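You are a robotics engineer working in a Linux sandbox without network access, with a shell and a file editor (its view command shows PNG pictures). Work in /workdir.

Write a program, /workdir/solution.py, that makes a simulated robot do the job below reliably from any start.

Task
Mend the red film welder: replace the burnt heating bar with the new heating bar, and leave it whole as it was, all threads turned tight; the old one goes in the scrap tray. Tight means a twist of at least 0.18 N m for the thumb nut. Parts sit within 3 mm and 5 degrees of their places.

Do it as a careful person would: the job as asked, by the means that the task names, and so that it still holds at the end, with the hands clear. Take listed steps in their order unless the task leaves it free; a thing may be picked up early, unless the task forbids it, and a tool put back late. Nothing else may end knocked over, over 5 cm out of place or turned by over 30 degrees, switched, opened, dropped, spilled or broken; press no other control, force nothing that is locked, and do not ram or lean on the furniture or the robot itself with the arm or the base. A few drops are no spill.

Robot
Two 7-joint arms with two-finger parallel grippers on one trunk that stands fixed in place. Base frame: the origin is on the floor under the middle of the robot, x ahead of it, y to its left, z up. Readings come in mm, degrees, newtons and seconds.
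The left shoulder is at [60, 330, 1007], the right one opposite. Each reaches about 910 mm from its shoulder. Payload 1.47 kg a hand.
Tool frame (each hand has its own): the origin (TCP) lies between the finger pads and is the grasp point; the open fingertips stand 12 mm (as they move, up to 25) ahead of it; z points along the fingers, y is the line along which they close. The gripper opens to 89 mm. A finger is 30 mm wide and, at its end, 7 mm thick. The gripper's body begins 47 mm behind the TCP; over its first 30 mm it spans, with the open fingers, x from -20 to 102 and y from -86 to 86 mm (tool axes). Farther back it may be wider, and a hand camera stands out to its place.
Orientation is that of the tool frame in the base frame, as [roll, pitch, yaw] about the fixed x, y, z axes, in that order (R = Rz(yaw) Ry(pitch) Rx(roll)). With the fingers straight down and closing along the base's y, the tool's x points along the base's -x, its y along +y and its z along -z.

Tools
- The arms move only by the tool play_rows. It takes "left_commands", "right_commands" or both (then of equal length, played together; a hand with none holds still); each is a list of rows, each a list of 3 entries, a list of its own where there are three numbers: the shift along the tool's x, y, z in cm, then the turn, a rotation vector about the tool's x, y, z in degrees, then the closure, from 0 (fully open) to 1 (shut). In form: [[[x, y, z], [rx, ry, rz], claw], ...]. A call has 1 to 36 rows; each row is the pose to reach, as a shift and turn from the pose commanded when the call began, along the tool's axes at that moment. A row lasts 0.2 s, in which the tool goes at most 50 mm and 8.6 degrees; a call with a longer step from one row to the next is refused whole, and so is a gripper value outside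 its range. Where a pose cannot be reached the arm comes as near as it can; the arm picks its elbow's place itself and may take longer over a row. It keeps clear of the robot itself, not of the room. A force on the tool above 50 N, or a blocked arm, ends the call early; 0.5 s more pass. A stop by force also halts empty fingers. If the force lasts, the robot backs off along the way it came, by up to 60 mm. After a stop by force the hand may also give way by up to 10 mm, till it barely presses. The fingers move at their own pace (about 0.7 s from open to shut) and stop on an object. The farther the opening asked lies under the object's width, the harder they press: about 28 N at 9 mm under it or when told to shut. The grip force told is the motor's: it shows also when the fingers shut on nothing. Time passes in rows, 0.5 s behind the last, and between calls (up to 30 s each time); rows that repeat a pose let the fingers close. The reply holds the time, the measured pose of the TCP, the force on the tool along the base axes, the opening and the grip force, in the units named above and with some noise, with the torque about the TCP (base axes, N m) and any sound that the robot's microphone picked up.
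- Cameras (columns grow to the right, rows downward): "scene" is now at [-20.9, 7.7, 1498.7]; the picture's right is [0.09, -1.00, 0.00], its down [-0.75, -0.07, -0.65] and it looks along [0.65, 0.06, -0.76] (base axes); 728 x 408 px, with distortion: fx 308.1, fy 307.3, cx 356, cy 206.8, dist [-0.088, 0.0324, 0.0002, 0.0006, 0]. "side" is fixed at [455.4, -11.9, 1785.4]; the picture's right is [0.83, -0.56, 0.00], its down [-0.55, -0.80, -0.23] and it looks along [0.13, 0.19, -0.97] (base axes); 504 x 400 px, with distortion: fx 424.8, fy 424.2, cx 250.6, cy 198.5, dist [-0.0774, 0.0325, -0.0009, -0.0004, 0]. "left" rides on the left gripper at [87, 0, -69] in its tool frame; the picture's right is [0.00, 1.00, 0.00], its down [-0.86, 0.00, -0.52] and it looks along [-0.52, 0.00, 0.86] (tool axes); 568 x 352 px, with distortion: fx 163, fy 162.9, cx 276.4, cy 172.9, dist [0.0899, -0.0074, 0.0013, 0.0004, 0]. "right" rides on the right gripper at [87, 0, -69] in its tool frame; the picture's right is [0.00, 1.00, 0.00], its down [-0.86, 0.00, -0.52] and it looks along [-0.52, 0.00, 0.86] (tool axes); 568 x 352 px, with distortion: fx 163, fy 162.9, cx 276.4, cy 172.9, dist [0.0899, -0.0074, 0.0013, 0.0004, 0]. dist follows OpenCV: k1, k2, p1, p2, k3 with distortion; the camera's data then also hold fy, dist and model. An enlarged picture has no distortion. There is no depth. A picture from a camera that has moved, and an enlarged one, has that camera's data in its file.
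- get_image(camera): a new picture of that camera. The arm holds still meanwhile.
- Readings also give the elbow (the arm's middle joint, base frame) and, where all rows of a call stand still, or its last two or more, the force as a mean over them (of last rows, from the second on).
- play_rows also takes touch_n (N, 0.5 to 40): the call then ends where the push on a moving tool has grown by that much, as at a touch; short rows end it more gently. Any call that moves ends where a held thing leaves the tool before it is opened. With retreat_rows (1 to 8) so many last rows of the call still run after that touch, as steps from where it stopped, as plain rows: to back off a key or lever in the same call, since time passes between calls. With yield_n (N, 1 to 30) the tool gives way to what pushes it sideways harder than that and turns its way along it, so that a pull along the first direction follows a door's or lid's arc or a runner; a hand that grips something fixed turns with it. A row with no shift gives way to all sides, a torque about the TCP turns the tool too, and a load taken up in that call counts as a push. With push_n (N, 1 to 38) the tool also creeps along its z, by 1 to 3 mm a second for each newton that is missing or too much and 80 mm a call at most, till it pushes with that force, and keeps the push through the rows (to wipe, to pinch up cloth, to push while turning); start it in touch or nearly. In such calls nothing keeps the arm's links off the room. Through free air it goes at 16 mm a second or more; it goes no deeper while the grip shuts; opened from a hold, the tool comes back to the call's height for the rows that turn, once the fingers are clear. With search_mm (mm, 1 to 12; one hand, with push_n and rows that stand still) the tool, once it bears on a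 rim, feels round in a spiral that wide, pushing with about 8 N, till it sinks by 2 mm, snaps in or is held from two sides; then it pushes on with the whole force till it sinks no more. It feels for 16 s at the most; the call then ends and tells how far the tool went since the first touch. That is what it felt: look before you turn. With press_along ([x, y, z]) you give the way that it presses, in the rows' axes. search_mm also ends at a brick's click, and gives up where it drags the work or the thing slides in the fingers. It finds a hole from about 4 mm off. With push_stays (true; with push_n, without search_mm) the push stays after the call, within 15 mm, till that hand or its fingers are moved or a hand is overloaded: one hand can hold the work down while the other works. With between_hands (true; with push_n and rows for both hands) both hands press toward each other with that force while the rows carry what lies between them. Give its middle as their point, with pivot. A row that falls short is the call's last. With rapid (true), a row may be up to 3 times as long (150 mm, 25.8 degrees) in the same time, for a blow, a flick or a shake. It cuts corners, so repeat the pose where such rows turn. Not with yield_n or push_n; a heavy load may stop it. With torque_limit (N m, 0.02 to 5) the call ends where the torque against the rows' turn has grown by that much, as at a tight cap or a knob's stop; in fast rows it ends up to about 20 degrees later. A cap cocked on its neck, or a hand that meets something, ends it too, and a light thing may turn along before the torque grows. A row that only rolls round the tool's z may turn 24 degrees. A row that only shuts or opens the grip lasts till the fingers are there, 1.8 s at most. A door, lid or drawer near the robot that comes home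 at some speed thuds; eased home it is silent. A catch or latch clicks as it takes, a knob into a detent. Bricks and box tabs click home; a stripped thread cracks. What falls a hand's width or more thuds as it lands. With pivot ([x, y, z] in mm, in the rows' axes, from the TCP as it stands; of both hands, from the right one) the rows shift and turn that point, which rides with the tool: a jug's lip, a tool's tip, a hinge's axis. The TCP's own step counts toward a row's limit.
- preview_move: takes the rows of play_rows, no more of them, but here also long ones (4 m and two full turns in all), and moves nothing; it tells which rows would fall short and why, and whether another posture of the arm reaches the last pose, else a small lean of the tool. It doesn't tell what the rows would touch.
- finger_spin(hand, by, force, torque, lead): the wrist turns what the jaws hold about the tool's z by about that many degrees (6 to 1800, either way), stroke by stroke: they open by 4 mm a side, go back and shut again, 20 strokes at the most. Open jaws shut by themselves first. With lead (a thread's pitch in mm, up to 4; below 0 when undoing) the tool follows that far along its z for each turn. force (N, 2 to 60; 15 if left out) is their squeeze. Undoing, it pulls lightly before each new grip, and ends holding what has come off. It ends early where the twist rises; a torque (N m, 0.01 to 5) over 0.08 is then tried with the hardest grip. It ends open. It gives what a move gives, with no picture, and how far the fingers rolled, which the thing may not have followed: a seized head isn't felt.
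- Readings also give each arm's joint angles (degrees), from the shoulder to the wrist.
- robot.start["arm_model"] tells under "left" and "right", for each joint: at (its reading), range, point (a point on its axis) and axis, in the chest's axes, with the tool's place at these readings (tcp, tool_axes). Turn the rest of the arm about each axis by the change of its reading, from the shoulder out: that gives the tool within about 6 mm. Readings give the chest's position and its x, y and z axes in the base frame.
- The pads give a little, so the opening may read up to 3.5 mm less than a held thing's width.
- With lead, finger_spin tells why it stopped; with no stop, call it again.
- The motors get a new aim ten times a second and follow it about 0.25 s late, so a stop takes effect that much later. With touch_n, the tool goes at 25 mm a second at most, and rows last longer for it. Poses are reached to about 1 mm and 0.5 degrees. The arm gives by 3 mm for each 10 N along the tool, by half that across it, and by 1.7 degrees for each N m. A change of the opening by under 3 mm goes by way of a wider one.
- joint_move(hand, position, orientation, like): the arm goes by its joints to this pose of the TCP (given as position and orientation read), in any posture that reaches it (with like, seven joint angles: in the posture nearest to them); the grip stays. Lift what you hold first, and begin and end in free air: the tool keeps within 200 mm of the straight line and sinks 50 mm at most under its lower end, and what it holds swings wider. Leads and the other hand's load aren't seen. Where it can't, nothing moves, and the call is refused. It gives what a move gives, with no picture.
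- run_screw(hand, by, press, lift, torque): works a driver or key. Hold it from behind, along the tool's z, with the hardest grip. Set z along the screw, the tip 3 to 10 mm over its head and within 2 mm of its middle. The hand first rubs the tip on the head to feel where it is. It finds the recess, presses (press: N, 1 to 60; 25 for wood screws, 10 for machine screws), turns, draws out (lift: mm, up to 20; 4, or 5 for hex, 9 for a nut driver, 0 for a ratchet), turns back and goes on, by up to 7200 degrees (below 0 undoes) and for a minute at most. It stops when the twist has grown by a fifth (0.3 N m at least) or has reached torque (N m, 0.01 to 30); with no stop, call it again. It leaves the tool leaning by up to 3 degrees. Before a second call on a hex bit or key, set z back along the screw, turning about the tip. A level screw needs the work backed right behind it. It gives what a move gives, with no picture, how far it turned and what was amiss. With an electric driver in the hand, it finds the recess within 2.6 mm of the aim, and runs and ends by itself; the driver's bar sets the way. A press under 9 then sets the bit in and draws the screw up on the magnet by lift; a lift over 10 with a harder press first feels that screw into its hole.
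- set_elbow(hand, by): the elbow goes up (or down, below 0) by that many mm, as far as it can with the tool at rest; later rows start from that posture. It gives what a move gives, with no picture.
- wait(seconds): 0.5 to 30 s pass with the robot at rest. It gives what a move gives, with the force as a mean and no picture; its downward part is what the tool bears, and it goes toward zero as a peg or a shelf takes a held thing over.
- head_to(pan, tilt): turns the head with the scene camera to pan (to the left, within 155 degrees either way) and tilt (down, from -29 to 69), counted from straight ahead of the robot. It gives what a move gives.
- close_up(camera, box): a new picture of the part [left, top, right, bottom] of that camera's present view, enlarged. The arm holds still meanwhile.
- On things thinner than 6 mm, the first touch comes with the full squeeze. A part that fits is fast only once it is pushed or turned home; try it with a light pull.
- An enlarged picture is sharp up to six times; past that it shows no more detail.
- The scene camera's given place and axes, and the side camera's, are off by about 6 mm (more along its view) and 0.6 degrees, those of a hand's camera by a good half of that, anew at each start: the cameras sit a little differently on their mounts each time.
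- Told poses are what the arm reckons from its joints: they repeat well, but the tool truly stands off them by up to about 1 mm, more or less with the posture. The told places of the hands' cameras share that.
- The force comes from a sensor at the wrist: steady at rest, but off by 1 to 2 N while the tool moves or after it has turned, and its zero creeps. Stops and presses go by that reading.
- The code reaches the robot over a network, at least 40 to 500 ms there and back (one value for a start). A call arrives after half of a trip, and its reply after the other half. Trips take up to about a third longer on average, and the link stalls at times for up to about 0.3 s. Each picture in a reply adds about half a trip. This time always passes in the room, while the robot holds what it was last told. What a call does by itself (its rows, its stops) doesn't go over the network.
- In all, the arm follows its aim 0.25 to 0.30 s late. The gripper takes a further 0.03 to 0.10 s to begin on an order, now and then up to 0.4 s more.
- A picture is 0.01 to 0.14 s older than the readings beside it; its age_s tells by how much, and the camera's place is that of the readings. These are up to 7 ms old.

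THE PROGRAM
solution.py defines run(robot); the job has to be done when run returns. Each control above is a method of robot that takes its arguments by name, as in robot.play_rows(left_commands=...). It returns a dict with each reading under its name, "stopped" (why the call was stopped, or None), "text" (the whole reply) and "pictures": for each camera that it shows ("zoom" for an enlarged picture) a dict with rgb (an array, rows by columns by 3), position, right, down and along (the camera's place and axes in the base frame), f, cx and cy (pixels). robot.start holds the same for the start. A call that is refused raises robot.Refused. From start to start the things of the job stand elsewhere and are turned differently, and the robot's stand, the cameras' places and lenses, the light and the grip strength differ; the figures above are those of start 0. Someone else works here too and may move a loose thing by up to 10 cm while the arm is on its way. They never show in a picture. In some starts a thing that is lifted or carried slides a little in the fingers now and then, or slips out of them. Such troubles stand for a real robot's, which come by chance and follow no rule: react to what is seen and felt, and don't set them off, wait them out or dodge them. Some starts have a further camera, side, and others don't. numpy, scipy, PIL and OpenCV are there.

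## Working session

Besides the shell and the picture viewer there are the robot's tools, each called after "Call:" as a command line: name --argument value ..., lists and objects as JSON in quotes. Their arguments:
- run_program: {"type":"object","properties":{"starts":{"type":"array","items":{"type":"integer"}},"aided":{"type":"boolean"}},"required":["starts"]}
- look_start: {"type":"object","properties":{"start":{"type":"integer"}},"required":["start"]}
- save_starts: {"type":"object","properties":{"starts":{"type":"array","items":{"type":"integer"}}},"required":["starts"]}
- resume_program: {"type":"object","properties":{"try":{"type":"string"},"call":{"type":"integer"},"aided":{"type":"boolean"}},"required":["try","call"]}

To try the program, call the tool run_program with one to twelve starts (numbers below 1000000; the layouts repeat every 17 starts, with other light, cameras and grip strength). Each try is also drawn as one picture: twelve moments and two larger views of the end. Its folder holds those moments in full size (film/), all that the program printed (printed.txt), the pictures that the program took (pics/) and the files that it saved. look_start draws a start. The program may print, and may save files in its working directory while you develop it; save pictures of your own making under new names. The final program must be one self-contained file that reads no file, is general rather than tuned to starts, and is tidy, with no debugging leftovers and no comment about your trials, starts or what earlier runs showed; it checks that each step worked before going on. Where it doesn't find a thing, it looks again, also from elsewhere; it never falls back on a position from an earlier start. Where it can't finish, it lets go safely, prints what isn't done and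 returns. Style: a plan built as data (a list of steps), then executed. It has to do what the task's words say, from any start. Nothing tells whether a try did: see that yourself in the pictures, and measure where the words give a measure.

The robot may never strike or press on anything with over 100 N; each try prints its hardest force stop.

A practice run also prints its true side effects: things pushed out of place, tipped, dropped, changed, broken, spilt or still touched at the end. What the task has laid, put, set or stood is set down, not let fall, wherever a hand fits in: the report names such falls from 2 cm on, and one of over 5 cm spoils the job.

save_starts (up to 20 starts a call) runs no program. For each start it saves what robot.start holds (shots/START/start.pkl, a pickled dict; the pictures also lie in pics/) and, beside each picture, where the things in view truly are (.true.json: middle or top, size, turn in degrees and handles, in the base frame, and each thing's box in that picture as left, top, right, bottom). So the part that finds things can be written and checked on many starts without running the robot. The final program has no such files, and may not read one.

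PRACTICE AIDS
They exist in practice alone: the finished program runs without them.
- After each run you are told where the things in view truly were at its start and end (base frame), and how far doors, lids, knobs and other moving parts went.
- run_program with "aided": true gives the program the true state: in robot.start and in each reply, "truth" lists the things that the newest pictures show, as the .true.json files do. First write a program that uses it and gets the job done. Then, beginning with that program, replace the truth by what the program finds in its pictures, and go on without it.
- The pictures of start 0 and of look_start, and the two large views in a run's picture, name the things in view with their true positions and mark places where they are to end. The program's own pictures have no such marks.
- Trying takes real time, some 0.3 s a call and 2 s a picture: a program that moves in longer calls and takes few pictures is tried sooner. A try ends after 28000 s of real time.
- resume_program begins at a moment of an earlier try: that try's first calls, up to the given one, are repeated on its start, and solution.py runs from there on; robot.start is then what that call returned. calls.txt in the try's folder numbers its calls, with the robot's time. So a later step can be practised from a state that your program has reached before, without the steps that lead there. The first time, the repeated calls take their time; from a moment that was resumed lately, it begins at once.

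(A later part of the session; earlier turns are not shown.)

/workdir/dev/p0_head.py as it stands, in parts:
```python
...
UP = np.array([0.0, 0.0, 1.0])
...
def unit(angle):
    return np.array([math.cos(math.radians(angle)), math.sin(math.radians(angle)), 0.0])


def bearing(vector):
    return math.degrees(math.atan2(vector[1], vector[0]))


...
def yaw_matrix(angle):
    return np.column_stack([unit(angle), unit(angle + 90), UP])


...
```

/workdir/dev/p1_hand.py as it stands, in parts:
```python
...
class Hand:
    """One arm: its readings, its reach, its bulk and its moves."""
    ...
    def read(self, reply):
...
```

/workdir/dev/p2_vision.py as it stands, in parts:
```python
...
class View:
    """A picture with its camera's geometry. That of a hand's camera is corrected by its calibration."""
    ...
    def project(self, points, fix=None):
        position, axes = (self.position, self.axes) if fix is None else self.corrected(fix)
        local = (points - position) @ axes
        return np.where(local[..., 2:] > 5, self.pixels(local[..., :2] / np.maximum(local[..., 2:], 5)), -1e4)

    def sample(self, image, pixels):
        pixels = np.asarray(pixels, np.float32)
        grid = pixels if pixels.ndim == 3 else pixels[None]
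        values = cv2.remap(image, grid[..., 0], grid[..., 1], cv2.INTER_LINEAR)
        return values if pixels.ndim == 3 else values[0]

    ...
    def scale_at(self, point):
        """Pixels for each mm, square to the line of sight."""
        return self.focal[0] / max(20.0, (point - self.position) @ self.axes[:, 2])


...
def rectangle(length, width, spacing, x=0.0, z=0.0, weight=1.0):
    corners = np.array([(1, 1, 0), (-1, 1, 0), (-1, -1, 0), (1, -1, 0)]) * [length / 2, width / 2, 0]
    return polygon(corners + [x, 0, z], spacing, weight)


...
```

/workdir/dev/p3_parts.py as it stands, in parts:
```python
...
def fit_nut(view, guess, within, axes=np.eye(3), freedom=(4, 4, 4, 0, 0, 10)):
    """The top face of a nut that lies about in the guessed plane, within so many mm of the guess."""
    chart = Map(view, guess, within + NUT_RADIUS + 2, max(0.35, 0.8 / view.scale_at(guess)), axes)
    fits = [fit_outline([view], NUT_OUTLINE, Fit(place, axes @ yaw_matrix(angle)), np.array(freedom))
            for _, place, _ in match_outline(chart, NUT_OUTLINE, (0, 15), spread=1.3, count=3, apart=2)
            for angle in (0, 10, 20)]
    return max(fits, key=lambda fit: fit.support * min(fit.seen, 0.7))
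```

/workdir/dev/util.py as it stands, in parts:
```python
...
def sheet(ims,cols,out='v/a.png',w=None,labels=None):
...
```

```bash
cd /workdir && cat dev/e1.py; sed -n '/^def welder_boxes/,$p' runs/008_start0/solution.py 2>/dev/null | head -120; ls runs/008_start0; cat tab.py; python3 tab.py; cat shots/0/pics/*scene*.true.json | head -80
```

```text
def th(h,n): return [t['yaw'] for t in h.reply['truth'] if t['name']==n][1]
def run(robot):
    R=Hand(robot,'right')
    P=lambda h,dx=0,z=827:np.array([615.5+dx,-62.3,z,h,0,0])
    R.move(np.array([480,-161,1000,15,0,0.]),P(15,0,900),P(15),gap=40,rapid=True,turn=20)
    def regrip():
        R.set_gap(36,rest=1);h=th(R,'thumb nut')+105;h=h+30*round((15-h)/30)
        R.move(P(h),rest=1,turn=20);R.set_gap(0,rest=3);return h
    def mean():
        T=[]
        for k in range(3): R.read(robot.wait(seconds=0.5));T.append(R.torque[2])
        return np.mean(T)
    R.settle(P(15));T0=mean()
    for lim in (0.1,0.15,0.2,0.25,0.3,0.35,0.4,0.5):
        h=regrip();g=R.grip
        s=R.move(P(h-30),turn=3,torque_limit=lim)
        print(lim,'grip',g,'turned %.1f'%(h-R.pose[3]),'stop' if s else 'none','nut',th(R,'thumb nut'),'T %.2f'%(R.torque[2]-T0),R.gap,R.reply['text'].split('head pan')[1][22:].strip())
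        if not s: break
    regrip()
    r=robot.finger_spin(hand='right',by=60,force=60,torque=0.45,lead=1);R.read(r)
    print('spin',th(R,'thumb nut'),r['text'].split('head pan')[1][22:].replace('\n',';'))
def welder_boxes(c,yaw):
    A=yaw_matrix(yaw);o=np.array([c[0],c[1],740.])
    arm=A@Rotation.from_euler('y',-112,degrees=True).as_matrix()
    return [Box(o+A@[0,0,22],A,np.array([150,38,22.])),Box(o+A@[30,0,59],A,np.array([112,15,15.])),Box(o+A@[-132,0,68],A,np.array([16,20,24.])),
            Box(o+A@[-132,0,85]+arm@[145,0,5],arm,np.array([150,16,32.]))]
def zoom(robot,cam,pic,X,size):
    d=X-pic['position'];z=d@pic['along'];x=d@pic['right']/z;y=d@pic['down']/z
    k=1+pic['dist'][0]*(x*x+y*y)+pic['dist'][1]*(x*x+y*y)**2
    u=pic['cx']+pic['f']*x*k;v=pic['cy']+pic['f']*y*k
    H,W=pic['rgb'].shape[:2]
    if z<20 or not(10<u<W-10 and 10<v<H-10): return None
    w=max(W/6,size*pic['f']/z)/2;h=w*H/W
    u=np.clip(u,w,W-w);v=np.clip(v,h,H-h)
    return robot.close_up(camera=cam,box=[int(u-w),int(v-h),int(u+w),int(v+h)])['pictures']['zoom']
def run(robot):
    L,R=Hand(robot,'left'),Hand(robot,'right')
    log=[]
    goals=[np.array([300,480,1060,-90,0,0.]),np.array([300,-480,1060,90,0,0.])]
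    n=max(len(between(h.aim,g,45,8.3)) for h,g in zip((L,R),goals))
    P=[[h.aim+(g-h.aim)*k/n for k in range(1,n+1)] for h,g in zip((L,R),goals)]
    r=robot.play_rows(left_commands=L.rows(P[0],[89]*n),right_commands=R.rows(P[1],[89]*n))
    L.took(r,P[0],[89]*n);R.took(r,P[1],[89]*n);show(L);show(R)
    r=robot.get_image(camera='scene');pic=r['pictures']['scene'];log.append(('scene',pic,r['truth']))
    T={t['name']:t for t in r['truth'] if 'centre' in t}
    w=T['red film welder'];c=np.array(w['centre']);yaw=w['yaw']
    z=zoom(robot,'scene',pic,np.array(T.get('welder repair board',w)['centre']),1150);log.append(('scenezoom',z,r['truth']))
    print([(t['name'],t['centre'],t.get('size'),t.get('yaw'),t.get('tilt')) for t in r['truth'] if 'leaf' in t['name']])
    boxes=welder_boxes(c,yaw)
    nuts=[c*[1,1,0]+unit(yaw)*u+UP*814 for u in (-65,125)]
    mid=(nuts[0]+nuts[1])/2
    h=min((L,R),key=lambda h:flat_distance(mid,h.shoulder))
    az=h.azimuth(mid);spot=mid+unit(yaw)*20;spot-=unit(az)*max(0,flat_distance(spot,h.shoulder)-660)
    for rel,zz,lean in [(-100,890,0),(-50,870,0),(0,960,0),(0,880,20),(50,870,0),(100,890,0)]:
        g=np.array([spot[0],spot[1],zz,az+rel,lean,0])
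        if h.spare_reach(g)[0]<5 or h.clearance(g,boxes)[0]<15: print('skip',rel,h.spare_reach(g),h.clearance(g,boxes));continue
        h.move(*h.route(g,boxes,870,89),rest=1,rapid=True,step=70,turn=16);show(h)
        r=robot.get_image(camera=h.name);pic=r['pictures'][h.name];log.append(('hand',pic,r['truth'],h.name,h.pose.copy()))
        for i,X in enumerate(nuts):
            z=zoom(robot,h.name,pic,X,60)
            if z: log.append(('nut%d'%i,z,r['truth'],h.name,h.pose.copy()))
    pickle.dump(log,open('log.pkl','wb'))
    for lean in (0,20):
        for D in range(700,830,4):
            g=np.array([*(h.shoulder+unit(az)*D)[:2],827,az,lean,0])
            if h.spare_reach(g)[0]>16: continue
            t=robot.preview_move(**{h.name+'_commands':h.rows([g],[89])})['text']
            if 'every' not in t: print(lean,D,h.spare_reach(g),t[:150]);break
calls.txt
film
film.png
log.pkl
pics
printed.txt
solution.py
import json,pickle,glob
for s in range(17):
    d=pickle.load(open(f'shots/{s}/start.pkl','rb'))
    print('==',s,list(d['pictures']),d['left_position'],d['left_orientation'],d['right_position'],d['right_orientation'],d['head pan, tilt'],d['chest position'],d['pictures']['scene']['rgb'].shape,d['pictures']['left']['rgb'].shape,d['pictures']['left']['f'])
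    seen={}
    for f in glob.glob(f'shots/{s}/pics/*.true.json'):
        for t in json.load(open(f))['things']:
            t.pop('box',None); seen[json.dumps(t)]=t
    for t in sorted(seen.values(),key=lambda t:t['name']):
        if 'top' in t: continue
        print('  ',t['name'],t.get('centre'),t.get('size',''),t.get('yaw',''),t.get('pivot',''),t.get('now',''))
== 0 ['scene', 'right', 'left', 'side'] [492.2, 314.8, 1043.0] [179.9, -0.1, 180.0] [433.7, -161.7, 1031.1] [180.0, 0.0, 179.9] [5.4, 49.2] [0.2, -0.1, 1007.0] (408, 728, 3) (352, 568, 3) 163.0
   bar cover [615.0, 33.0, 796.0] [224.0, 26.0, 8.0] -90.0  
   burnt heating bar [615.0, 33.0, 788.0] [214.0, 18.0, 8.0] -90.0  
   film welder arm [615.0, 250.0, 962.0]   [615.0, 195.0, 825.0] 112.0
   new heating bar [691.0, -177.0, 754.0] [214.0, 18.0, 8.0] -90.0  
   red film welder [615.0, 63.0, 785.0] [300.0, 75.0, 91.0] -90.0  
   scrap tray [556.0, 368.0, 752.0] [260.0, 85.0, 25.0] -90.0  
   thumb nut [615.0, 128.0, 807.0] [28.0, 28.0, 14.0] -90.0  
   thumb nut [616.0, -62.0, 807.0] [28.0, 28.0, 14.0] -90.0  
   welder repair board [661.0, 108.0, 740.0] [880.0, 340.0, 20.0] -90.0  
== 1 ['scene', 'right', 'left', 'side'] [433.0, 162.8, 1026.9] [-179.9, 0.1, 180.0] [428.1, -175.3, 1062.5] [-179.9, 0.1, 179.9] [8.5, 49.4] [0.1, -0.1, 1007.0] (408, 728, 3) (352, 568, 3) 163.0
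   bar cover [619.0, -35.0, 796.0] [224.0, 26.0, 8.0] -97.0  
   burnt heating bar [619.0, -35.0, 788.0] [214.0, 18.0, 8.0] -97.0  
   film welder arm [646.0, 181.0, 962.0]   [639.0, 126.0, 825.0] 112.0
   new heating bar [714.0, -244.0, 754.0] [214.0, 18.0, 8.0] -88.0  
   red film welder [623.0, -5.0, 785.0] [300.0, 75.0, 91.0] -97.0  
   scrap tray [559.0, 296.0, 752.0] [260.0, 85.0, 25.0] -88.0  
   thumb nut [631.0, 59.0, 807.0] [28.0, 28.0, 14.0] -97.0  
   thumb nut [607.0, -129.0, 807.0] [28.0, 28.0, 14.0] -97.0  
   welder repair board [673.0, 40.0, 740.0] [880.0, 340.0, 20.0] -88.0  
== 2 ['scene', 'right', 'left', 'side'] [288.4, 659.2, 1037.7] [-180.0, 0.1, -180.0] [382.5, -82.2, 1087.3] [180.0, -0.1, 179.9] [13.1, 45.6] [-0.1, 0.3, 1007.2] (408, 728, 3) (352, 568, 3) 163.0
   bar cover [748.0, 142.0, 796.0] [224.0, 26.0, 8.0] -76.0  
   burnt heating bar [748.0, 142.0, 788.0] [214.0, 18.0, 8.0] -76.0  
   new heating bar [705.0, -103.0, 754.0] [214.0, 18.0, 8.0] -92.0  
   red film welder [741.0, 171.0, 785.0] [300.0, 75.0, 91.0] -76.0  
   thumb nut [726.0, 235.0, 807.0] [28.0, 28.0, 14.0] -76.0  
   thumb nut [770.0, 50.0, 807.0] [28.0, 28.0, 14.0] -76.0  
== 3 ['scene', 'right', 'left', 'side'] [383.0, 259.9, 1081.2] [-180.0, 0.0, -180.0] [389.1, -41.4, 1059.0] [-179.9, 0.0, 180.0] [6.9, 46.4] [0.2, -0.0, 1006.9] (408, 728, 3) (352, 568, 3) 163.0
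   bar cover [727.0, 156.0, 796.0] [224.0, 26.0, 8.0] -79.0  
   burnt heating bar [727.0, 156.0, 788.0] [214.0, 18.0, 8.0] -79.0  
   film welder arm [687.0, 371.0, 962.0]   [697.0, 316.0, 825.0] 112.0
   new heating bar [722.0, -192.0, 754.0] [214.0, 18.0, 8.0] -89.0  
   red film welder [721.0, 186.0, 785.0] [300.0, 75.0, 91.0] -79.0  
   scrap tray [574.0, 349.0, 752.0] [260.0, 85.0, 25.0] -89.0  
   thumb nut [710.0, 250.0, 807.0] [28.0, 28.0, 14.0] -79.0  
   thumb nut [744.0, 63.0, 807.0] [28.0, 28.0, 14.0] -79.0  
== 4 ['scene', 'right', 'left', 'side'] [442.6, 135.0, 1024.1] [-180.0, 0.0, 180.0] [369.8, -278.3, 1088.5] [-180.0, 0.0, 180.0] [0.1, 45.7] [-0.1, 0.0, 1007.0] (408, 728, 3) (352, 568, 3) 163.0
   bar cover [709.0, -153.0, 796.0] [224.0, 26.0, 8.0] -76.0  
   burnt heating bar [709.0, -153.0, 788.0] [214.0, 18.0, 8.0] -76.0  
   film welder arm [655.0, 58.0, 962.0]   [669.0, 4.0, 825.0] 112.0
   new heating bar [812.0, -356.0, 754.0] [214.0, 18.0, 8.0] -89.0  
   red film welder [701.0, -124.0, 785.0] [300.0, 75.0, 91.0] -76.0  
   scrap tray [666.0, 186.0, 752.0] [260.0, 85.0, 25.0] -89.0  
   thumb nut [685.0, -61.0, 807.0] [28.0, 28.0, 14.0] -76.0  
   thumb nut [732.0, -245.0, 807.0] [28.0, 28.0, 14.0] -76.0  
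== 5 ['scene', 'right', 'left', 'side'] [576.7, 318.3, 1007.4] [-180.0, 0.0, -180.0] [383.2, -80.5, 1057.1] [-180.0, 0.0, 179.9] [7.8, 45.7] [-0.1, -0.1, 1007.1] (408, 728, 3) (352, 568, 3) 163.0
   bar cover [710.0, 111.0, 796.0] [224.0, 26.0, 8.0] -109.0  
   burnt heating bar [710.0, 111.0, 788.0] [214.0, 18.0, 8.0] -109.0  
   film welder arm [782.0, 317.0, 962.0]   [764.0, 264.0, 825.0] 112.0
   new heating bar [709.0, -202.0, 754.0] [214.0, 18.0, 8.0] -91.0  
   red film welder [720.0, 140.0, 785.0] [300.0, 75.0, 91.0] -109.0  
   scrap tray [587.0, 346.0, 752.0] [260.0, 85.0, 25.0] -91.0  
   thumb nut [741.0, 201.0, 807.0] [28.0, 28.0, 14.0] -109.0  
   thumb nut [679.0, 22.0, 807.0] [28.0, 28.0, 14.0] -109.0  
   welder repair board [686.0, 83.0, 740.0] [880.0, 340.0, 20.0] -91.0  
== 6 ['scene', 'right', 'left', 'side'] [388.8, 250.8, 1055.4] [179.9, 0.1, 180.0] [458.6, -62.3, 1022.0] [-180.0, 0.0, 180.0] [11.5, 45.2] [-0.1, 0.1, 1006.9] (408, 728, 3) (352, 568, 3) 163.0
   bar cover [713.0, 205.0, 796.0] [224.0, 26.0, 8.0] -102.0  
   burnt heating bar [713.0, 205.0, 788.0] [214.0, 18.0, 8.0] -102.0  
   film welder arm [760.0, 417.0, 962.0]   [748.0, 363.0, 825.0] 112.0
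   new heating bar [727.0, -174.0, 754.0] [214.0, 18.0, 8.0] -91.0  
   red film welder [720.0, 234.0, 785.0] [300.0, 75.0, 91.0] -102.0  
   scrap tray [598.0, 372.0, 752.0] [260.0, 85.0, 25.0] -91.0  
   thumb nut [734.0, 298.0, 807.0] [28.0, 28.0, 14.0] -102.0  
   thumb nut [693.0, 112.0, 807.0] [28.0, 28.0, 14.0] -102.0  
   welder repair board [700.0, 111.0, 740.0] [880.0, 340.0, 20.0] -91.0  
== 7 ['scene', 'right', 'left', 'side'] [440.4, 250.7, 1003.0] [180.0, 0.0, 180.0] [385.6, -562.9, 1073.4] [-180.0, 0.0, 180.0] [19.9, 41.8] [-0.1, -0.0, 1006.8] (408, 728, 3) (352, 568, 3) 163.0
   bar cover [720.0, 96.0, 796.0] [224.0, 26.0, 8.0] -89.0  
   burnt heating bar [720.0, 96.0, 788.0] [214.0, 18.0, 8.0] -89.0  
   film welder arm [717.0, 314.0, 962.0]   [718.0, 258.0, 825.0] 112.0
   new heating bar [724.0, -229.0, 754.0] [214.0, 18.0, 8.0] -90.0  
   red film welder [720.0, 126.0, 785.0] [300.0, 75.0, 91.0] -89.0  
   scrap tray [585.0, 315.0, 752.0] [260.0, 85.0, 25.0] -90.0  
   thumb nut [719.0, 191.0, 807.0] [28.0, 28.0, 14.0] -89.0  
   thumb nut [722.0, 1.0, 807.0] [28.0, 28.0, 14.0] -89.0  
   welder repair board [692.0, 55.0, 740.0] [880.0, 340.0, 20.0] -90.0  
== 8 ['scene', 'right', 'left', 'side'] [401.1, 230.9, 1068.9] [-180.0, 0.1, -180.0] [451.8, -99.1, 1050.6] [180.0, 0.0, 180.0] [13.2, 45.8] [-0.2, 0.1, 1007.0] (408, 728, 3) (352, 568, 3) 163.0
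   bar cover [718.0, 152.0, 796.0] [224.0, 26.0, 8.0] -94.0  
   burnt heating bar [718.0, 152.0, 788.0] [214.0, 18.0, 8.0] -94.0  
   film welder arm [735.0, 369.0, 962.0]   [731.0, 313.0, 825.0] 112.0
   new heating bar [719.0, -177.0, 754.0] [214.0, 18.0, 8.0] -88.0  
   red film welder [721.0, 182.0, 785.0] [300.0, 75.0, 91.0] -94.0  
   scrap tray [567.0, 363.0, 752.0] [260.0, 85.0, 25.0] -88.0  
   thumb nut [726.0, 247.0, 807.0] [28.0, 28.0, 14.0] -94.0  
   thumb nut [711.0, 57.0, 807.0] [28.0, 28.0, 14.0] -94.0  
   welder repair board [680.0, 107.0, 740.0] [880.0, 340.0, 20.0] -88.0  
== 9 ['scene', 'right', 'left', 'side'] [461.0, -44.6, 975.3] [180.0, 0.0, -179.9] [373.7, -545.9, 1105.7] [-180.0, 0.0, -180.0] [-58.5, 49.4] [-0.0, -0.1, 1007.0] (408, 728, 3) (352, 568, 3) 163.0
   bar cover [445.0, -381.0, 796.0] [224.0, 26.0, 8.0] -136.0  
   burnt heating bar [445.0, -381.0, 788.0] [214.0, 18.0, 8.0] -136.0  
   film welder arm [603.0, -230.0, 962.0]   [563.0, -269.0, 825.0] 112.0
   new heating bar [409.0, -613.0, 754.0] [214.0, 18.0, 8.0] -133.0  
   red film welder [467.0, -360.0, 785.0] [300.0, 75.0, 91.0] -136.0  
   thumb nut [514.0, -315.0, 807.0] [28.0, 28.0, 14.0] -136.0  
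   thumb nut [377.0, -446.0, 807.0] [28.0, 28.0, 14.0] -136.0  
   welder repair board [579.0, -383.0, 740.0] [880.0, 340.0, 20.0] -133.0  
== 10 ['scene', 'right', 'left', 'side'] [389.7, 250.0, 1084.5] [180.0, 0.1, 179.9] [367.8, -134.5, 1102.5] [-180.0, 0.0, 180.0] [0.1, 37.8] [-0.1, -0.1, 1007.0] (408, 728, 3) (352, 568, 3) 163.0
   bar cover [732.0, 101.0, 796.0] [224.0, 26.0, 8.0] -72.0  
   burnt heating bar [732.0, 101.0, 788.0] [214.0, 18.0, 8.0] -72.0  
   film welder arm [666.0, 308.0, 962.0]   [683.0, 255.0, 825.0] 112.0
   new heating bar [691.0, -252.0, 754.0] [214.0, 18.0, 8.0] -92.0  
   red film welder [723.0, 130.0, 785.0] [300.0, 75.0, 91.0] -72.0  
   scrap tray [573.0, 297.0, 752.0] [260.0, 85.0, 25.0] -92.0  
   thumb nut [703.0, 191.0, 807.0] [28.0, 28.0, 14.0] -72.0  
   thumb nut [761.0, 10.0, 807.0] [28.0, 28.0, 14.0] -72.0  
== 11 ['scene', 'right', 'left', 'side'] [344.6, 185.8, 1105.8] [-180.0, 0.0, 179.9] [383.7, -78.5, 1092.1] [-179.9, 0.0, 180.0] [-0.2, 48.0] [-0.1, 0.2, 1007.0] (408, 728, 3) (352, 568, 3) 163.0
   bar cover [733.0, 122.0, 796.0] [224.0, 26.0, 8.0] -93.0  
   burnt heating bar [733.0, 122.0, 788.0] [214.0, 18.0, 8.0] -93.0  
   new heating bar [731.0, -149.0, 754.0] [214.0, 18.0, 8.0] -89.0  
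   red film welder [735.0, 152.0, 785.0] [300.0, 75.0, 91.0] -93.0  
   thumb nut [738.0, 217.0, 807.0] [28.0, 28.0, 14.0] -93.0  
   thumb nut [729.0, 27.0, 807.0] [28.0, 28.0, 14.0] -93.0  
== 12 ['scene', 'right', 'left', 'side'] [404.2, 225.5, 1073.4] [-180.0, 0.0, 179.9] [433.8, -161.8, 1001.8] [-180.0, 0.0, 179.9] [6.7, 46.4] [0.2, -0.0, 1007.0] (408, 728, 3) (352, 568, 3) 163.0
   bar cover [682.0, 37.0, 796.0] [224.0, 26.0, 8.0] -87.0  
   burnt heating bar [682.0, 37.0, 788.0] [214.0, 18.0, 8.0] -87.0  
   film welder arm [670.0, 255.0, 962.0]   [673.0, 199.0, 825.0] 112.0
   new heating bar [701.0, -273.0, 754.0] [214.0, 18.0, 8.0] -92.0  
   red film welder [681.0, 67.0, 785.0] [300.0, 75.0, 91.0] -87.0  
   scrap tray [582.0, 275.0, 752.0] [260.0, 85.0, 25.0] -92.0  
   thumb nut [677.0, 132.0, 807.0] [28.0, 28.0, 14.0] -87.0  
   thumb nut [688.0, -57.0, 807.0] [28.0, 28.0, 14.0] -87.0  
   welder repair board [679.0, 12.0, 740.0] [880.0, 340.0, 20.0] -92.0  
== 13 ['scene', 'right', 'left', 'side'] [391.4, 247.6, 1048.2] [180.0, 0.1, 180.0] [453.1, -93.3, 1000.4] [180.0, 0.0, -180.0] [14.4, 45.1] [-0.0, 0.0, 1006.9] (408, 728, 3) (352, 568, 3) 163.0
   bar cover [733.0, 185.0, 796.0] [224.0, 26.0, 8.0] -96.0  
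   burnt heating bar [733.0, 185.0, 788.0] [214.0, 18.0, 8.0] -96.0  
   film welder arm [757.0, 402.0, 962.0]   [751.0, 346.0, 825.0] 112.0
   new heating bar [723.0, -97.0, 754.0] [214.0, 18.0, 8.0] -90.0  
   red film welder [736.0, 215.0, 785.0] [300.0, 75.0, 91.0] -96.0  
   scrap tray [587.0, 447.0, 752.0] [260.0, 85.0, 25.0] -90.0  
   thumb nut [744.0, 280.0, 807.0] [28.0, 28.0, 14.0] -96.0  
   thumb nut [723.0, 91.0, 807.0] [28.0, 28.0, 14.0] -96.0  
   welder repair board [693.0, 188.0, 740.0] [880.0, 340.0, 20.0] -90.0  
== 14 ['scene', 'right', 'left', 'side'] [433.6, 161.5, 1007.6] [180.0, 0.0, 180.0] [475.1, -337.5, 1036.7] [-180.0, 0.0, 180.0] [1.8, 48.8] [-0.0, -0.0, 1007.0] (408, 728, 3) (352, 568, 3) 163.0
   bar cover [603.0, -105.0, 796.0] [224.0, 26.0, 8.0] -97.0  
   burnt heating bar [603.0, -105.0, 788.0] [214.0, 18.0, 8.0] -97.0  
   film welder arm [629.0, 111.0, 962.0]   [622.0, 56.0, 825.0] 112.0
   new heating bar [721.0, -317.0, 754.0] [214.0, 18.0, 8.0] -89.0  
   red film welder [606.0, -75.0, 785.0] [300.0, 75.0, 91.0] -97.0  
   scrap tray [579.0, 226.0, 752.0] [260.0, 85.0, 25.0] -89.0  
   thumb nut [614.0, -11.0, 807.0] [28.0, 28.0, 14.0] -97.0  
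   thumb nut [591.0, -200.0, 807.0] [28.0, 28.0, 14.0] -97.0  
   welder repair board [687.0, -32.0, 740.0] [880.0, 340.0, 20.0] -89.0  
== 15 ['scene', 'right', 'left', 'side'] [487.3, 348.8, 1039.2] [-180.0, 0.0, -180.0] [380.2, -94.9, 1097.4] [-180.0, 0.0, 179.9] [11.7, 46.2] [0.2, -0.0, 1006.9] (408, 728, 3) (352, 568, 3) 163.0
   bar cover [712.0, 128.0, 796.0] [224.0, 26.0, 8.0] -87.0  
   burnt heating bar [712.0, 128.0, 788.0] [214.0, 18.0, 8.0] -87.0  
   film welder arm [700.0, 345.0, 962.0]   [703.0, 290.0, 825.0] 112.0
   new heating bar [710.0, -133.0, 754.0] [214.0, 18.0, 8.0] -88.0  
   red film welder [710.0, 158.0, 785.0] [300.0, 75.0, 91.0] -87.0  
   scrap tray [554.0, 406.0, 752.0] [260.0, 85.0, 25.0] -88.0  
   thumb nut [707.0, 223.0, 807.0] [28.0, 28.0, 14.0] -87.0  
   thumb nut [717.0, 33.0, 807.0] [28.0, 28.0, 14.0] -87.0  
   welder repair board [669.0, 150.0, 740.0] [880.0, 340.0, 20.0] -88.0  
== 16 ['scene', 'right', 'left', 'side'] [407.9, 272.8, 1050.5] [179.9, -0.1, 180.0] [376.8, -105.1, 1081.2] [-180.0, 0.0, -179.9] [9.6, 47.8] [-0.2, -0.1, 1007.2] (408, 728, 3) (352, 568, 3) 163.0
   bar cover [725.0, 127.0, 796.0] [224.0, 26.0, 8.0] -86.0  
   burnt heating bar [725.0, 127.0, 788.0] [214.0, 18.0, 8.0] -86.0  
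   film welder arm [710.0, 344.0, 962.0]   [714.0, 288.0, 825.0] 112.0
   new heating bar [723.0, -255.0, 754.0] [214.0, 18.0, 8.0] -90.0  
   red film welder [723.0, 157.0, 785.0] [300.0, 75.0, 91.0] -86.0  
   scrap tray [593.0, 291.0, 752.0] [260.0, 85.0, 25.0] -90.0  
   thumb nut [719.0, 221.0, 807.0] [28.0, 28.0, 14.0] -86.0  
   thumb nut [732.0, 32.0, 807.0] [28.0, 28.0, 14.0] -86.0  
{"time_s": 0.0, "things": [{"name": "red film welder", "centre": [615.0, 63.0, 785.0], "size": [300.0, 75.0, 91.0], "yaw": -90.0, "tilt": 0, "foot_top_z": [740.0, 831.0], "box": [305, 181, 403, 217]}, {"name": "new heating bar", "centre": [691.0, -177.0, 754.0], "size": [214.0, 18.0, 8.0], "yaw": -90.0, "tilt": 0, "foot_top_z": [750.0, 758.0], "box": [396, 188, 460, 197]}, {"name": "bar cover", "centre": [615.0, 33.0, 796.0], "size": [224.0, 26.0, 8.0], "yaw": -90.0, "tilt": 0, "foot_top_z": [792.0, 800.0], "box": [327, 190, 400, 202]}, {"name": "thumb nut", "centre": [615.0, 128.0, 807.0], "size": [28.0, 28.0, 14.0], "yaw": -90.0, "tilt": 0, "foot_top_z": [800.0, 814.0], "box": [329, 188, 338, 196]}, {"name": "thumb nut", "centre": [616.0, -62.0, 807.0], "size": [28.0, 28.0, 14.0], "yaw": -90.0, "tilt": 0, "foot_top_z": [800.0, 814.0], "box": [391, 191, 400, 200]}, {"name": "burnt heating bar", "centre": [615.0, 33.0, 788.0], "size": [214.0, 18.0, 8.0], "yaw": -90.0, "tilt": 0, "foot_top_z": [784.0, 792.0], "box": [330, 198, 398, 203]}, {"name": "scrap tray", "top": [556.0, 368.0, 744.0], "size": [254.0, 79.0], "yaw": -90.0}, {"name": "film welder arm", "centre": [615.0, 250.0, 962.0], "moves": "turns", "axis": [-1.0, 0.0, 0.0], "pivot": [615.0, 195.0, 825.0], "now": 112.0, "shut_open": [0.0, 112.0], "box": [256, 113, 317, 191]}, {"name": "scrap tray", "centre": [556.0, 368.0, 752.0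], "size": [260.0, 85.0, 25.0], "yaw": -90.0, "tilt": 0, "foot_top_z": [740.0, 765.0], "box": [213, 198, 300, 228]}, {"name": "welder repair board", "centre": [661.0, 108.0, 740.0], "size": [880.0, 340.0, 20.0], "yaw": -90.0, "tilt": 0, "foot_top_z": [730.0, 750.0], "box": [198, 158, 483, 248]}]}
```

View /workdir/start0/pics/000_scene.png

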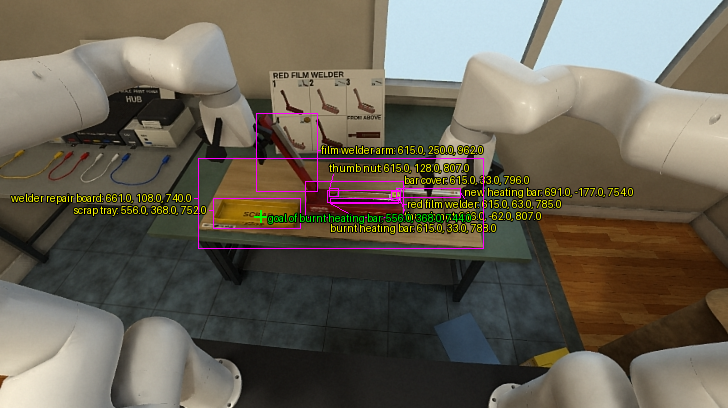

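```bash
cd /workdir && python3 -c "
from dev.util import *
ims=[];
for f in sorted(glob.glob('runs/008*/log.pkl')):
    log=pickle.load(open(f,'rb'))
    ims.append(log[1][1]['rgb']); print(f,log[1][1]['rgb'].shape,log[1][1]['f'])
sheet(ims,2)
"
```

```text
runs/008_start0/log.pkl (409, 728, 3) 583.4
runs/008_start10/log.pkl (409, 728, 3) 621.0
runs/008_start11/log.pkl (409, 728, 3) 625.3
runs/008_start2/log.pkl (409, 728, 3) 646.1
runs/008_start4/log.pkl (409, 728, 3) 615.6
runs/008_start9/log.pkl (409, 728, 3) 575.0
```

View /workdir/v/a.png

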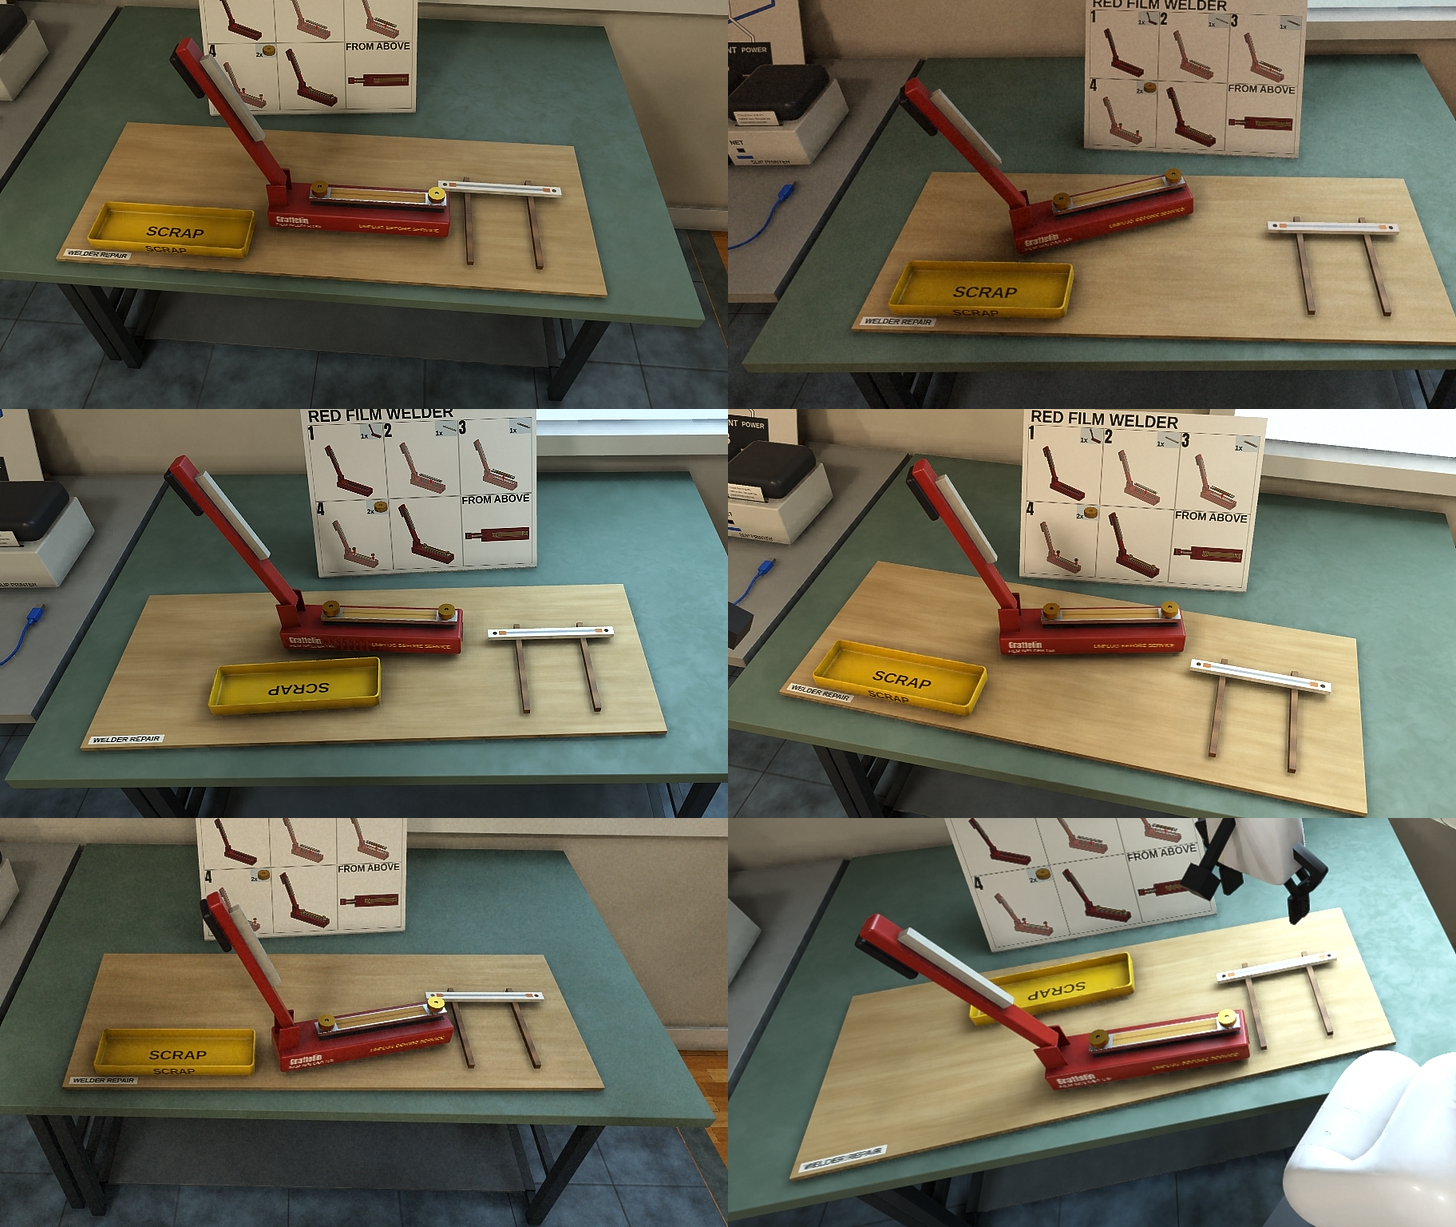

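Call:
save_starts --starts '[17,18,19,20,21,22,23,24,25,26,27,28,29,30,31,32,33]'

```text
shots/17: start.pkl, pics/000_scene.true.json, pics/000_right.true.json, pics/000_left.true.json, pics/000_side.true.json
shots/18: start.pkl, pics/000_scene.true.json, pics/000_right.true.json, pics/000_left.true.json, pics/000_side.true.json
shots/19: start.pkl, pics/000_scene.true.json, pics/000_right.true.json, pics/000_left.true.json, pics/000_side.true.json
shots/20: start.pkl, pics/000_scene.true.json, pics/000_right.true.json, pics/000_left.true.json, pics/000_side.true.json
shots/21: start.pkl, pics/000_scene.true.json, pics/000_right.true.json, pics/000_left.true.json, pics/000_side.true.json
shots/22: start.pkl, pics/000_scene.true.json, pics/000_right.true.json, pics/000_left.true.json, pics/000_side.true.json
shots/23: start.pkl, pics/000_scene.true.json, pics/000_right.true.json, pics/000_left.true.json, pics/000_side.true.json
shots/24: start.pkl, pics/000_scene.true.json, pics/000_right.true.json, pics/000_left.true.json, pics/000_side.true.json
shots/25: start.pkl, pics/000_scene.true.json, pics/000_right.true.json, pics/000_left.true.json, pics/000_side.true.json
shots/26: start.pkl, pics/000_scene.true.json, pics/000_right.true.json, pics/000_left.true.json, pics/000_side.true.json
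shots/27: start.pkl, pics/000_scene.true.json, pics/000_right.true.json, pics/000_left.true.json, pics/000_side.true.json
shots/28: start.pkl, pics/000_scene.true.json, pics/000_right.true.json, pics/000_left.true.json, pics/000_side.true.json
shots/29: start.pkl, pics/000_scene.true.json, pics/000_right.true.json, pics/000_left.true.json, pics/000_side.true.json
shots/30: start.pkl, pics/000_scene.true.json, pics/000_right.true.json, pics/000_left.true.json, pics/000_side.true.json
shots/31: start.pkl, pics/000_scene.true.json, pics/000_right.true.json, pics/000_left.true.json, pics/000_side.true.json
shots/32: start.pkl, pics/000_scene.true.json, pics/000_right.true.json, pics/000_left.true.json, pics/000_side.true.json
shots/33: start.pkl, pics/000_scene.true.json, pics/000_right.true.json, pics/000_left.true.json, pics/000_side.true.json
```

```bash
cd /workdir && cat > dev/lib.py <<'E'
import sys;sys.path.insert(0,'.')
from dev.util import *
import json,time
def load(*parts):
    g=sys._getframe(1).f_globals
    for p in parts: exec(compile(open(f'dev/{p}.py').read(),f'dev/{p}.py','exec'),g)
def truth_of(s):
    T={}
    for f in glob.glob(f'shots/{s%17}/pics/*.true.json')+glob.glob(f'shots/{s%17+17}/pics/*.true.json'):
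        for t in json.load(open(f))['things']:
            if 'centre' in t: T[t['name']]=t
    return T
E
python3 - <<'E'
from dev.lib import *
load('p0_head','p1_hand','p2_vision')
ims=[]
for f in sorted(glob.glob('runs/008*/log.pkl'))[:4]:
    log=pickle.load(open(f,'rb'));T={t['name']:t for t in log[0][2] if 'centre' in t}
    b=T['new heating bar'];v=View(log[1][1])
    m=Map(v,np.array(b['centre'])*[1,1,0]+UP*750,(200,130),1.0,yaw_matrix(b['yaw']+90))
    im=m.rgb.copy();im[::20,::20]=(0,255,0);ims.append(cv2.resize(im,None,fx=1.6,fy=1.6))
sheet(ims,2)
E
```

```text
(no output)
```

View /workdir/v/a.png

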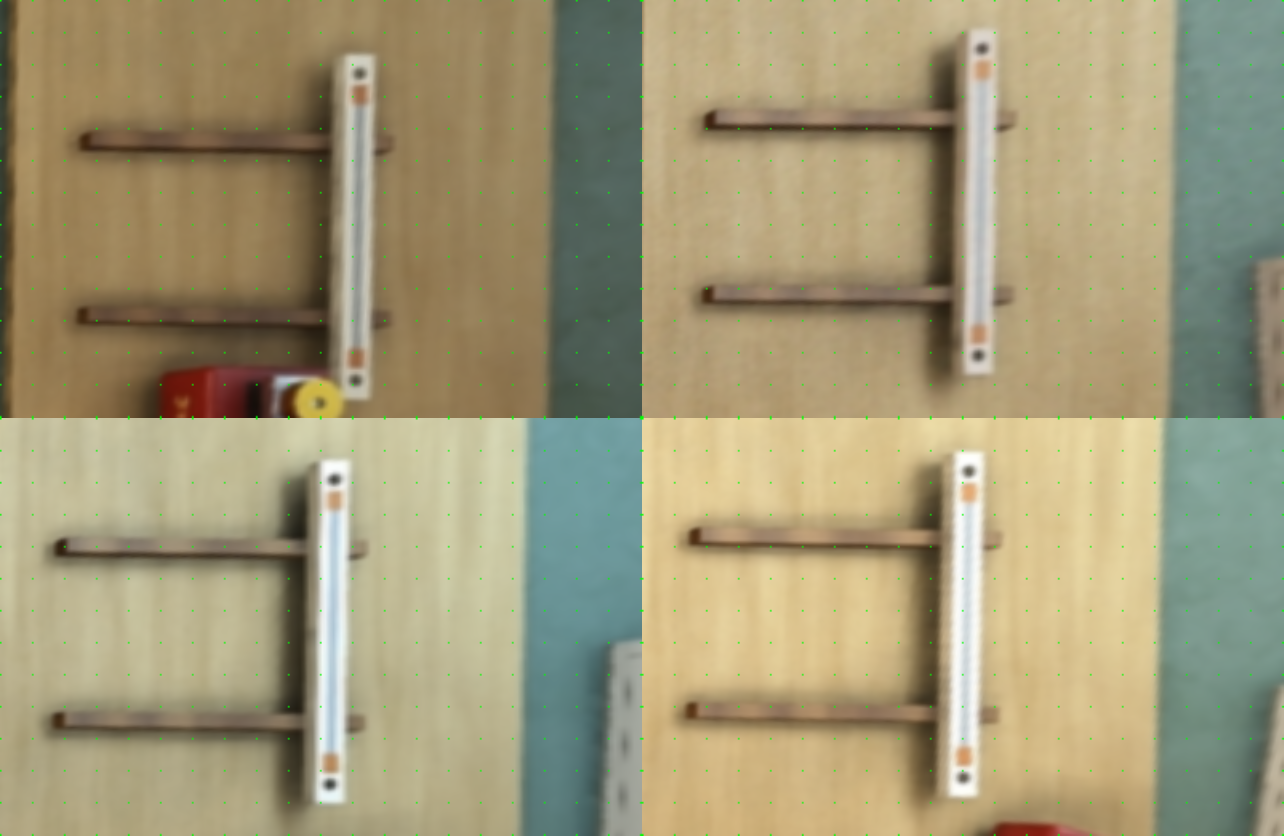

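```bash
cd /workdir && python3 - <<'E'
from dev.lib import *
load('p0_head','p1_hand','p2_vision')
for s in range(34):
    d=pickle.load(open(f'shots/{s}/start.pkl','rb'));v=View(d['pictures']['scene']);T=truth_of(s)
    def col(name,pts):
        if name not in T: return np.zeros(3)
        t=T[name];P=np.array(t['centre'])*[1,1,0]+np.array(pts,float)@yaw_matrix(t['yaw']).T
        return np.median(v.sample(v.rgb,v.project(P)),axis=0)
    g=lambda a,b,z:[(x,y,z) for x in np.linspace(-a,a,9) for y in np.linspace(-b,b,5)]
    out=[]
    for n,p in (('welder repair board',g(400,140,740)),('red film welder',[(x,-37,765) for x in np.linspace(-140,140,15)]),('scrap tray',g(100,25,744)),('new heating bar',g(70,2,758)),('welder repair board',[(x,-200,730) for x in np.linspace(-400,400,15)])):
        c=col(n,p);l=np.log(c+8.);out.append('%3d %3d %3d (%5.2f %5.2f)'%(*c,l[0]-l[1],l[1]-l[2]))
    print('%2d'%s,' | '.join(out))
E
```

```text
 0 114  90  51 ( 0.22  0.51) |  66  29  15 ( 0.69  0.48) | 135  96   8 ( 0.32  1.87) |  91  80  59 ( 0.12  0.27) |  38  40  33 (-0.04  0.16)
 1 139 104  63 ( 0.27  0.46) | 107  41  21 ( 0.85  0.52) | 157 108  11 ( 0.35  1.81) | 200 196 188 ( 0.02  0.04) |  78  87  67 (-0.10  0.24)
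 2 129  99  56 ( 0.25  0.51) | 105  25  12 ( 1.23  0.50) | 114  78   6 ( 0.35  1.82) | 225 227 217 (-0.01  0.04) |  78  91  76 (-0.14  0.16)
 3   0   0   0 ( 0.00  0.00) | 110  39  26 ( 0.92  0.32) | 173 138  18 ( 0.21  1.73) | 209 208 204 ( 0.00  0.02) |   0   0   0 ( 0.00  0.00)
 4   0   0   0 ( 0.00  0.00) |  94  23   9 ( 1.19  0.60) | 122  91  15 ( 0.27  1.46) | 165 163 152 ( 0.01  0.07) |   0   0   0 ( 0.00  0.00)
 5 116  89  58 ( 0.25  0.39) |  85  17   6 ( 1.31  0.58) | 118  85   9 ( 0.30  1.70) | 134 126 116 ( 0.06  0.08) |  65  81  72 (-0.20  0.11)
 6 151 109  73 ( 0.31  0.37) |  88  20  12 ( 1.23  0.34) | 148 104  13 ( 0.33  1.67) | 192 191 186 ( 0.01  0.03) |  89 103  92 (-0.13  0.10)
 7 131 117  88 ( 0.11  0.26) |  96  33  17 ( 0.93  0.49) | 121  93  12 ( 0.24  1.62) | 167 181 184 (-0.08 -0.02) |  71  93  85 (-0.25  0.08)
 8 120  95  60 ( 0.22  0.42) |  82  22   6 ( 1.10  0.76) | 131  93   7 ( 0.32  1.91) | 181 188 185 (-0.04  0.02) |  72  80  70 (-0.10  0.12)
 9 158 141 105 ( 0.11  0.28) |  79  36  22 ( 0.68  0.38) |   0   0   0 ( 0.00  0.00) | 224 213 194 ( 0.05  0.09) | 113 149 144 (-0.26  0.03)
10 129 107  72 ( 0.18  0.36) |  94  36  18 ( 0.84  0.53) | 133  93   9 ( 0.33  1.78) | 201 195 187 ( 0.03  0.04) |  69  74  63 (-0.06  0.14)
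11   0   0   0 ( 0.00  0.00) |  86  24  14 ( 1.08  0.37) |   0   0   0 ( 0.00  0.00) | 178 198 204 (-0.10 -0.03) |   0   0   0 ( 0.00  0.00)
12 134 115  79 ( 0.14  0.35) |  68  23   8 ( 0.90  0.66) | 138 108  13 ( 0.23  1.71) | 140 132 115 ( 0.06  0.13) |  79  98  87 (-0.20  0.11)
13 118 106  85 ( 0.10  0.20) |  78  29  15 ( 0.84  0.48) | 128 100  14 ( 0.23  1.59) | 125 121 116 ( 0.03  0.04) |  67  86  80 (-0.23  0.07)
14  94  76  52 ( 0.19  0.34) |  74  23   9 ( 0.97  0.60) | 108  79   7 ( 0.29  1.76) | 144 145 142 (-0.01  0.02) |  55  65  57 (-0.15  0.12)
15 120  98  54 ( 0.19  0.54) | 102  24  11 ( 1.23  0.52) | 135 102  10 ( 0.26  1.81) | 197 209 211 (-0.06 -0.01) |  79 102  99 (-0.23  0.03)
16   0   0   0 ( 0.00  0.00) | 105  39  18 ( 0.88  0.59) | 157 114  13 ( 0.30  1.76) | 123 118 106 ( 0.04  0.10) |   0   0   0 ( 0.00  0.00)
17 145 122  80 ( 0.16  0.39) |  90  22  13 ( 1.18  0.36) | 167 131  17 ( 0.23  1.72) | 156 149 122 ( 0.04  0.19) |  81  97  82 (-0.17  0.15)
18 133 103  66 ( 0.24  0.41) |  70  26  14 ( 0.83  0.44) | 151 107  11 ( 0.32  1.80) |  68  56  41 ( 0.17  0.27) |  66  68  51 (-0.03  0.25)
19 131 102  67 ( 0.23  0.38) | 101  41  22 ( 0.80  0.49) | 160 116  12 ( 0.30  1.82) | 180 182 183 (-0.01 -0.01) |  76  86  74 (-0.11  0.14)
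20   0   0   0 ( 0.00  0.00) | 100  36  17 ( 0.90  0.57) | 159 110  11 ( 0.35  1.83) | 227 236 240 (-0.04 -0.02) |   0   0   0 ( 0.00  0.00)
21   0   0   0 ( 0.00  0.00) |  87  31  10 ( 0.89  0.77) | 178 132  18 ( 0.28  1.68) | 176 176 164 ( 0.00  0.07) |   0   0   0 ( 0.00  0.00)
22  98  77  48 ( 0.22  0.42) |  61  28  13 ( 0.65  0.54) | 108  79   7 ( 0.29  1.76) | 125 117 104 ( 0.06  0.11) |  61  75  66 (-0.18  0.11)
23 105  92  56 ( 0.12  0.45) |  55  37  21 ( 0.34  0.44) | 119  86  11 ( 0.30  1.60) |  65  59  45 ( 0.09  0.23) |  70  85  77 (-0.18  0.09)
24 123  96  62 ( 0.23  0.40) |  86  20  10 ( 1.21  0.44) | 135  91   7 ( 0.37  1.89) | 119 123 117 (-0.03  0.05) |  63  75  63 (-0.16  0.16)
25  96  82  46 ( 0.14  0.51) |  68  16   9 ( 1.15  0.34) | 117  85   9 ( 0.30  1.70) | 139 133 115 ( 0.04  0.14) |  63  77  60 (-0.18  0.22)
26 153 123  85 ( 0.21  0.34) |  72  49  33 ( 0.34  0.33) |   0   0   0 ( 0.00  0.00) | 102  96  85 ( 0.06  0.11) |  80  88  72 (-0.09  0.18)
27 131  95  62 ( 0.30  0.39) | 105  38  17 ( 0.90  0.61) | 144  99  10 ( 0.35  1.78) | 193 195 189 (-0.01  0.03) |  69  73  54 (-0.05  0.27)
28   0   0   0 ( 0.00  0.00) |  69  23   9 ( 0.91  0.60) |   0   0   0 ( 0.00  0.00) | 187 195 193 (-0.04  0.01) |   0   0   0 ( 0.00  0.00)
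29 142 105  70 ( 0.28  0.37) | 130  61  32 ( 0.69  0.55) | 155 107  13 ( 0.35  1.70) | 242 243 239 (-0.00  0.02) |  84  92  74 (-0.08  0.20)
30 136 107  74 ( 0.22  0.34) | 111  44  22 ( 0.83  0.55) | 156 115  17 ( 0.29  1.59) | 161 166 165 (-0.03  0.01) |  83 100  89 (-0.17  0.11)
31 111  85  56 ( 0.25  0.37) |  67  26  15 ( 0.79  0.39) | 136  97  10 ( 0.32  1.76) |  83  70  54 ( 0.15  0.23) |  71  80  66 (-0.11  0.17)
32 118  94  61 ( 0.21  0.39) |  87  27  24 ( 1.00  0.09) | 123  88  10 ( 0.31  1.67) | 154 145 123 ( 0.06  0.16) |  65  80  75 (-0.19  0.06)
33   0   0   0 ( 0.00  0.00) | 100  30  24 ( 1.04  0.17) | 136 100  12 ( 0.29  1.69) | 167 159 146 ( 0.05  0.08) |   0   0   0 ( 0.00  0.00)
```

```bash
cd /workdir && cat > dev/t_geo.py <<'E'
from dev.lib import *
load('p0_head','p1_hand','p2_vision','p3_parts')
class FakeHand:
    def __init__(s,pose,gap=88.8,fix=None): s.pose=pose;s.gap=gap;s.camera_fix=np.zeros(6) if fix is None else fix
    to_base=Hand.to_base
log=pickle.load(open('runs/008_start2/log.pkl','rb'));w=[t for t in log[0][2] if t['name']=='red film welder'][0]
nuts=[np.array(w['centre'])*[1,1,0]+unit(w['yaw'])*u+UP*814 for u in (-65,125)]
obs=[]
for e in log:
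    if e[0].startswith('nut'):
        i=int(e[0][3]);v=View(e[1],FakeHand(e[4]));r=fit_nut(v,nuts[i],12)
        if r.support>0.6 and r.seen>0.75: obs.append((i,v,v.project(r.position),r))
def res(x):
    P=[np.append(x[6+2*i:8+2*i],814) for i in (0,1)]
    return np.concatenate([(v.project(P[i],x[:6])-px)/v.scale_at(P[i])/0.15 for i,v,px,r in obs]+[x[:3]/3,x[3:6]/0.35])
s=optimize.least_squares(res,np.r_[np.zeros(6),nuts[0][:2],nuts[1][:2]]).x
c=np.append((s[6:8]+s[8:10])/2,0);A=yaw_matrix(bearing(s[8:10]-s[6:8]))
ims=[]
for e in log:
    if e[0]=='hand':
        v=View(e[1],FakeHand(e[4],fix=s[:6]));im=cv2.resize(v.rgb,None,fx=2,fy=2,interpolation=cv2.INTER_CUBIC)
        for o,col in ((rectangle(300,75,8,x=-30,z=778),(0,255,0)),(rectangle(224,26,8,z=800),(0,255,255)),(rectangle(300,75,8,x=-30,z=742),(0,0,255))):
            for p in v.project(c+o.points@A.T)*2+0.5:
                if abs(p).max()<5000: cv2.circle(im,(int(round(p[0])),int(round(p[1]))),1,col,-1)
        ims.append(im[:,200:950])
sheet([ims[i] for i in (0,1,2,-1)],2)
E
python3 dev/t_geo.py
```

```text
(no output)
```

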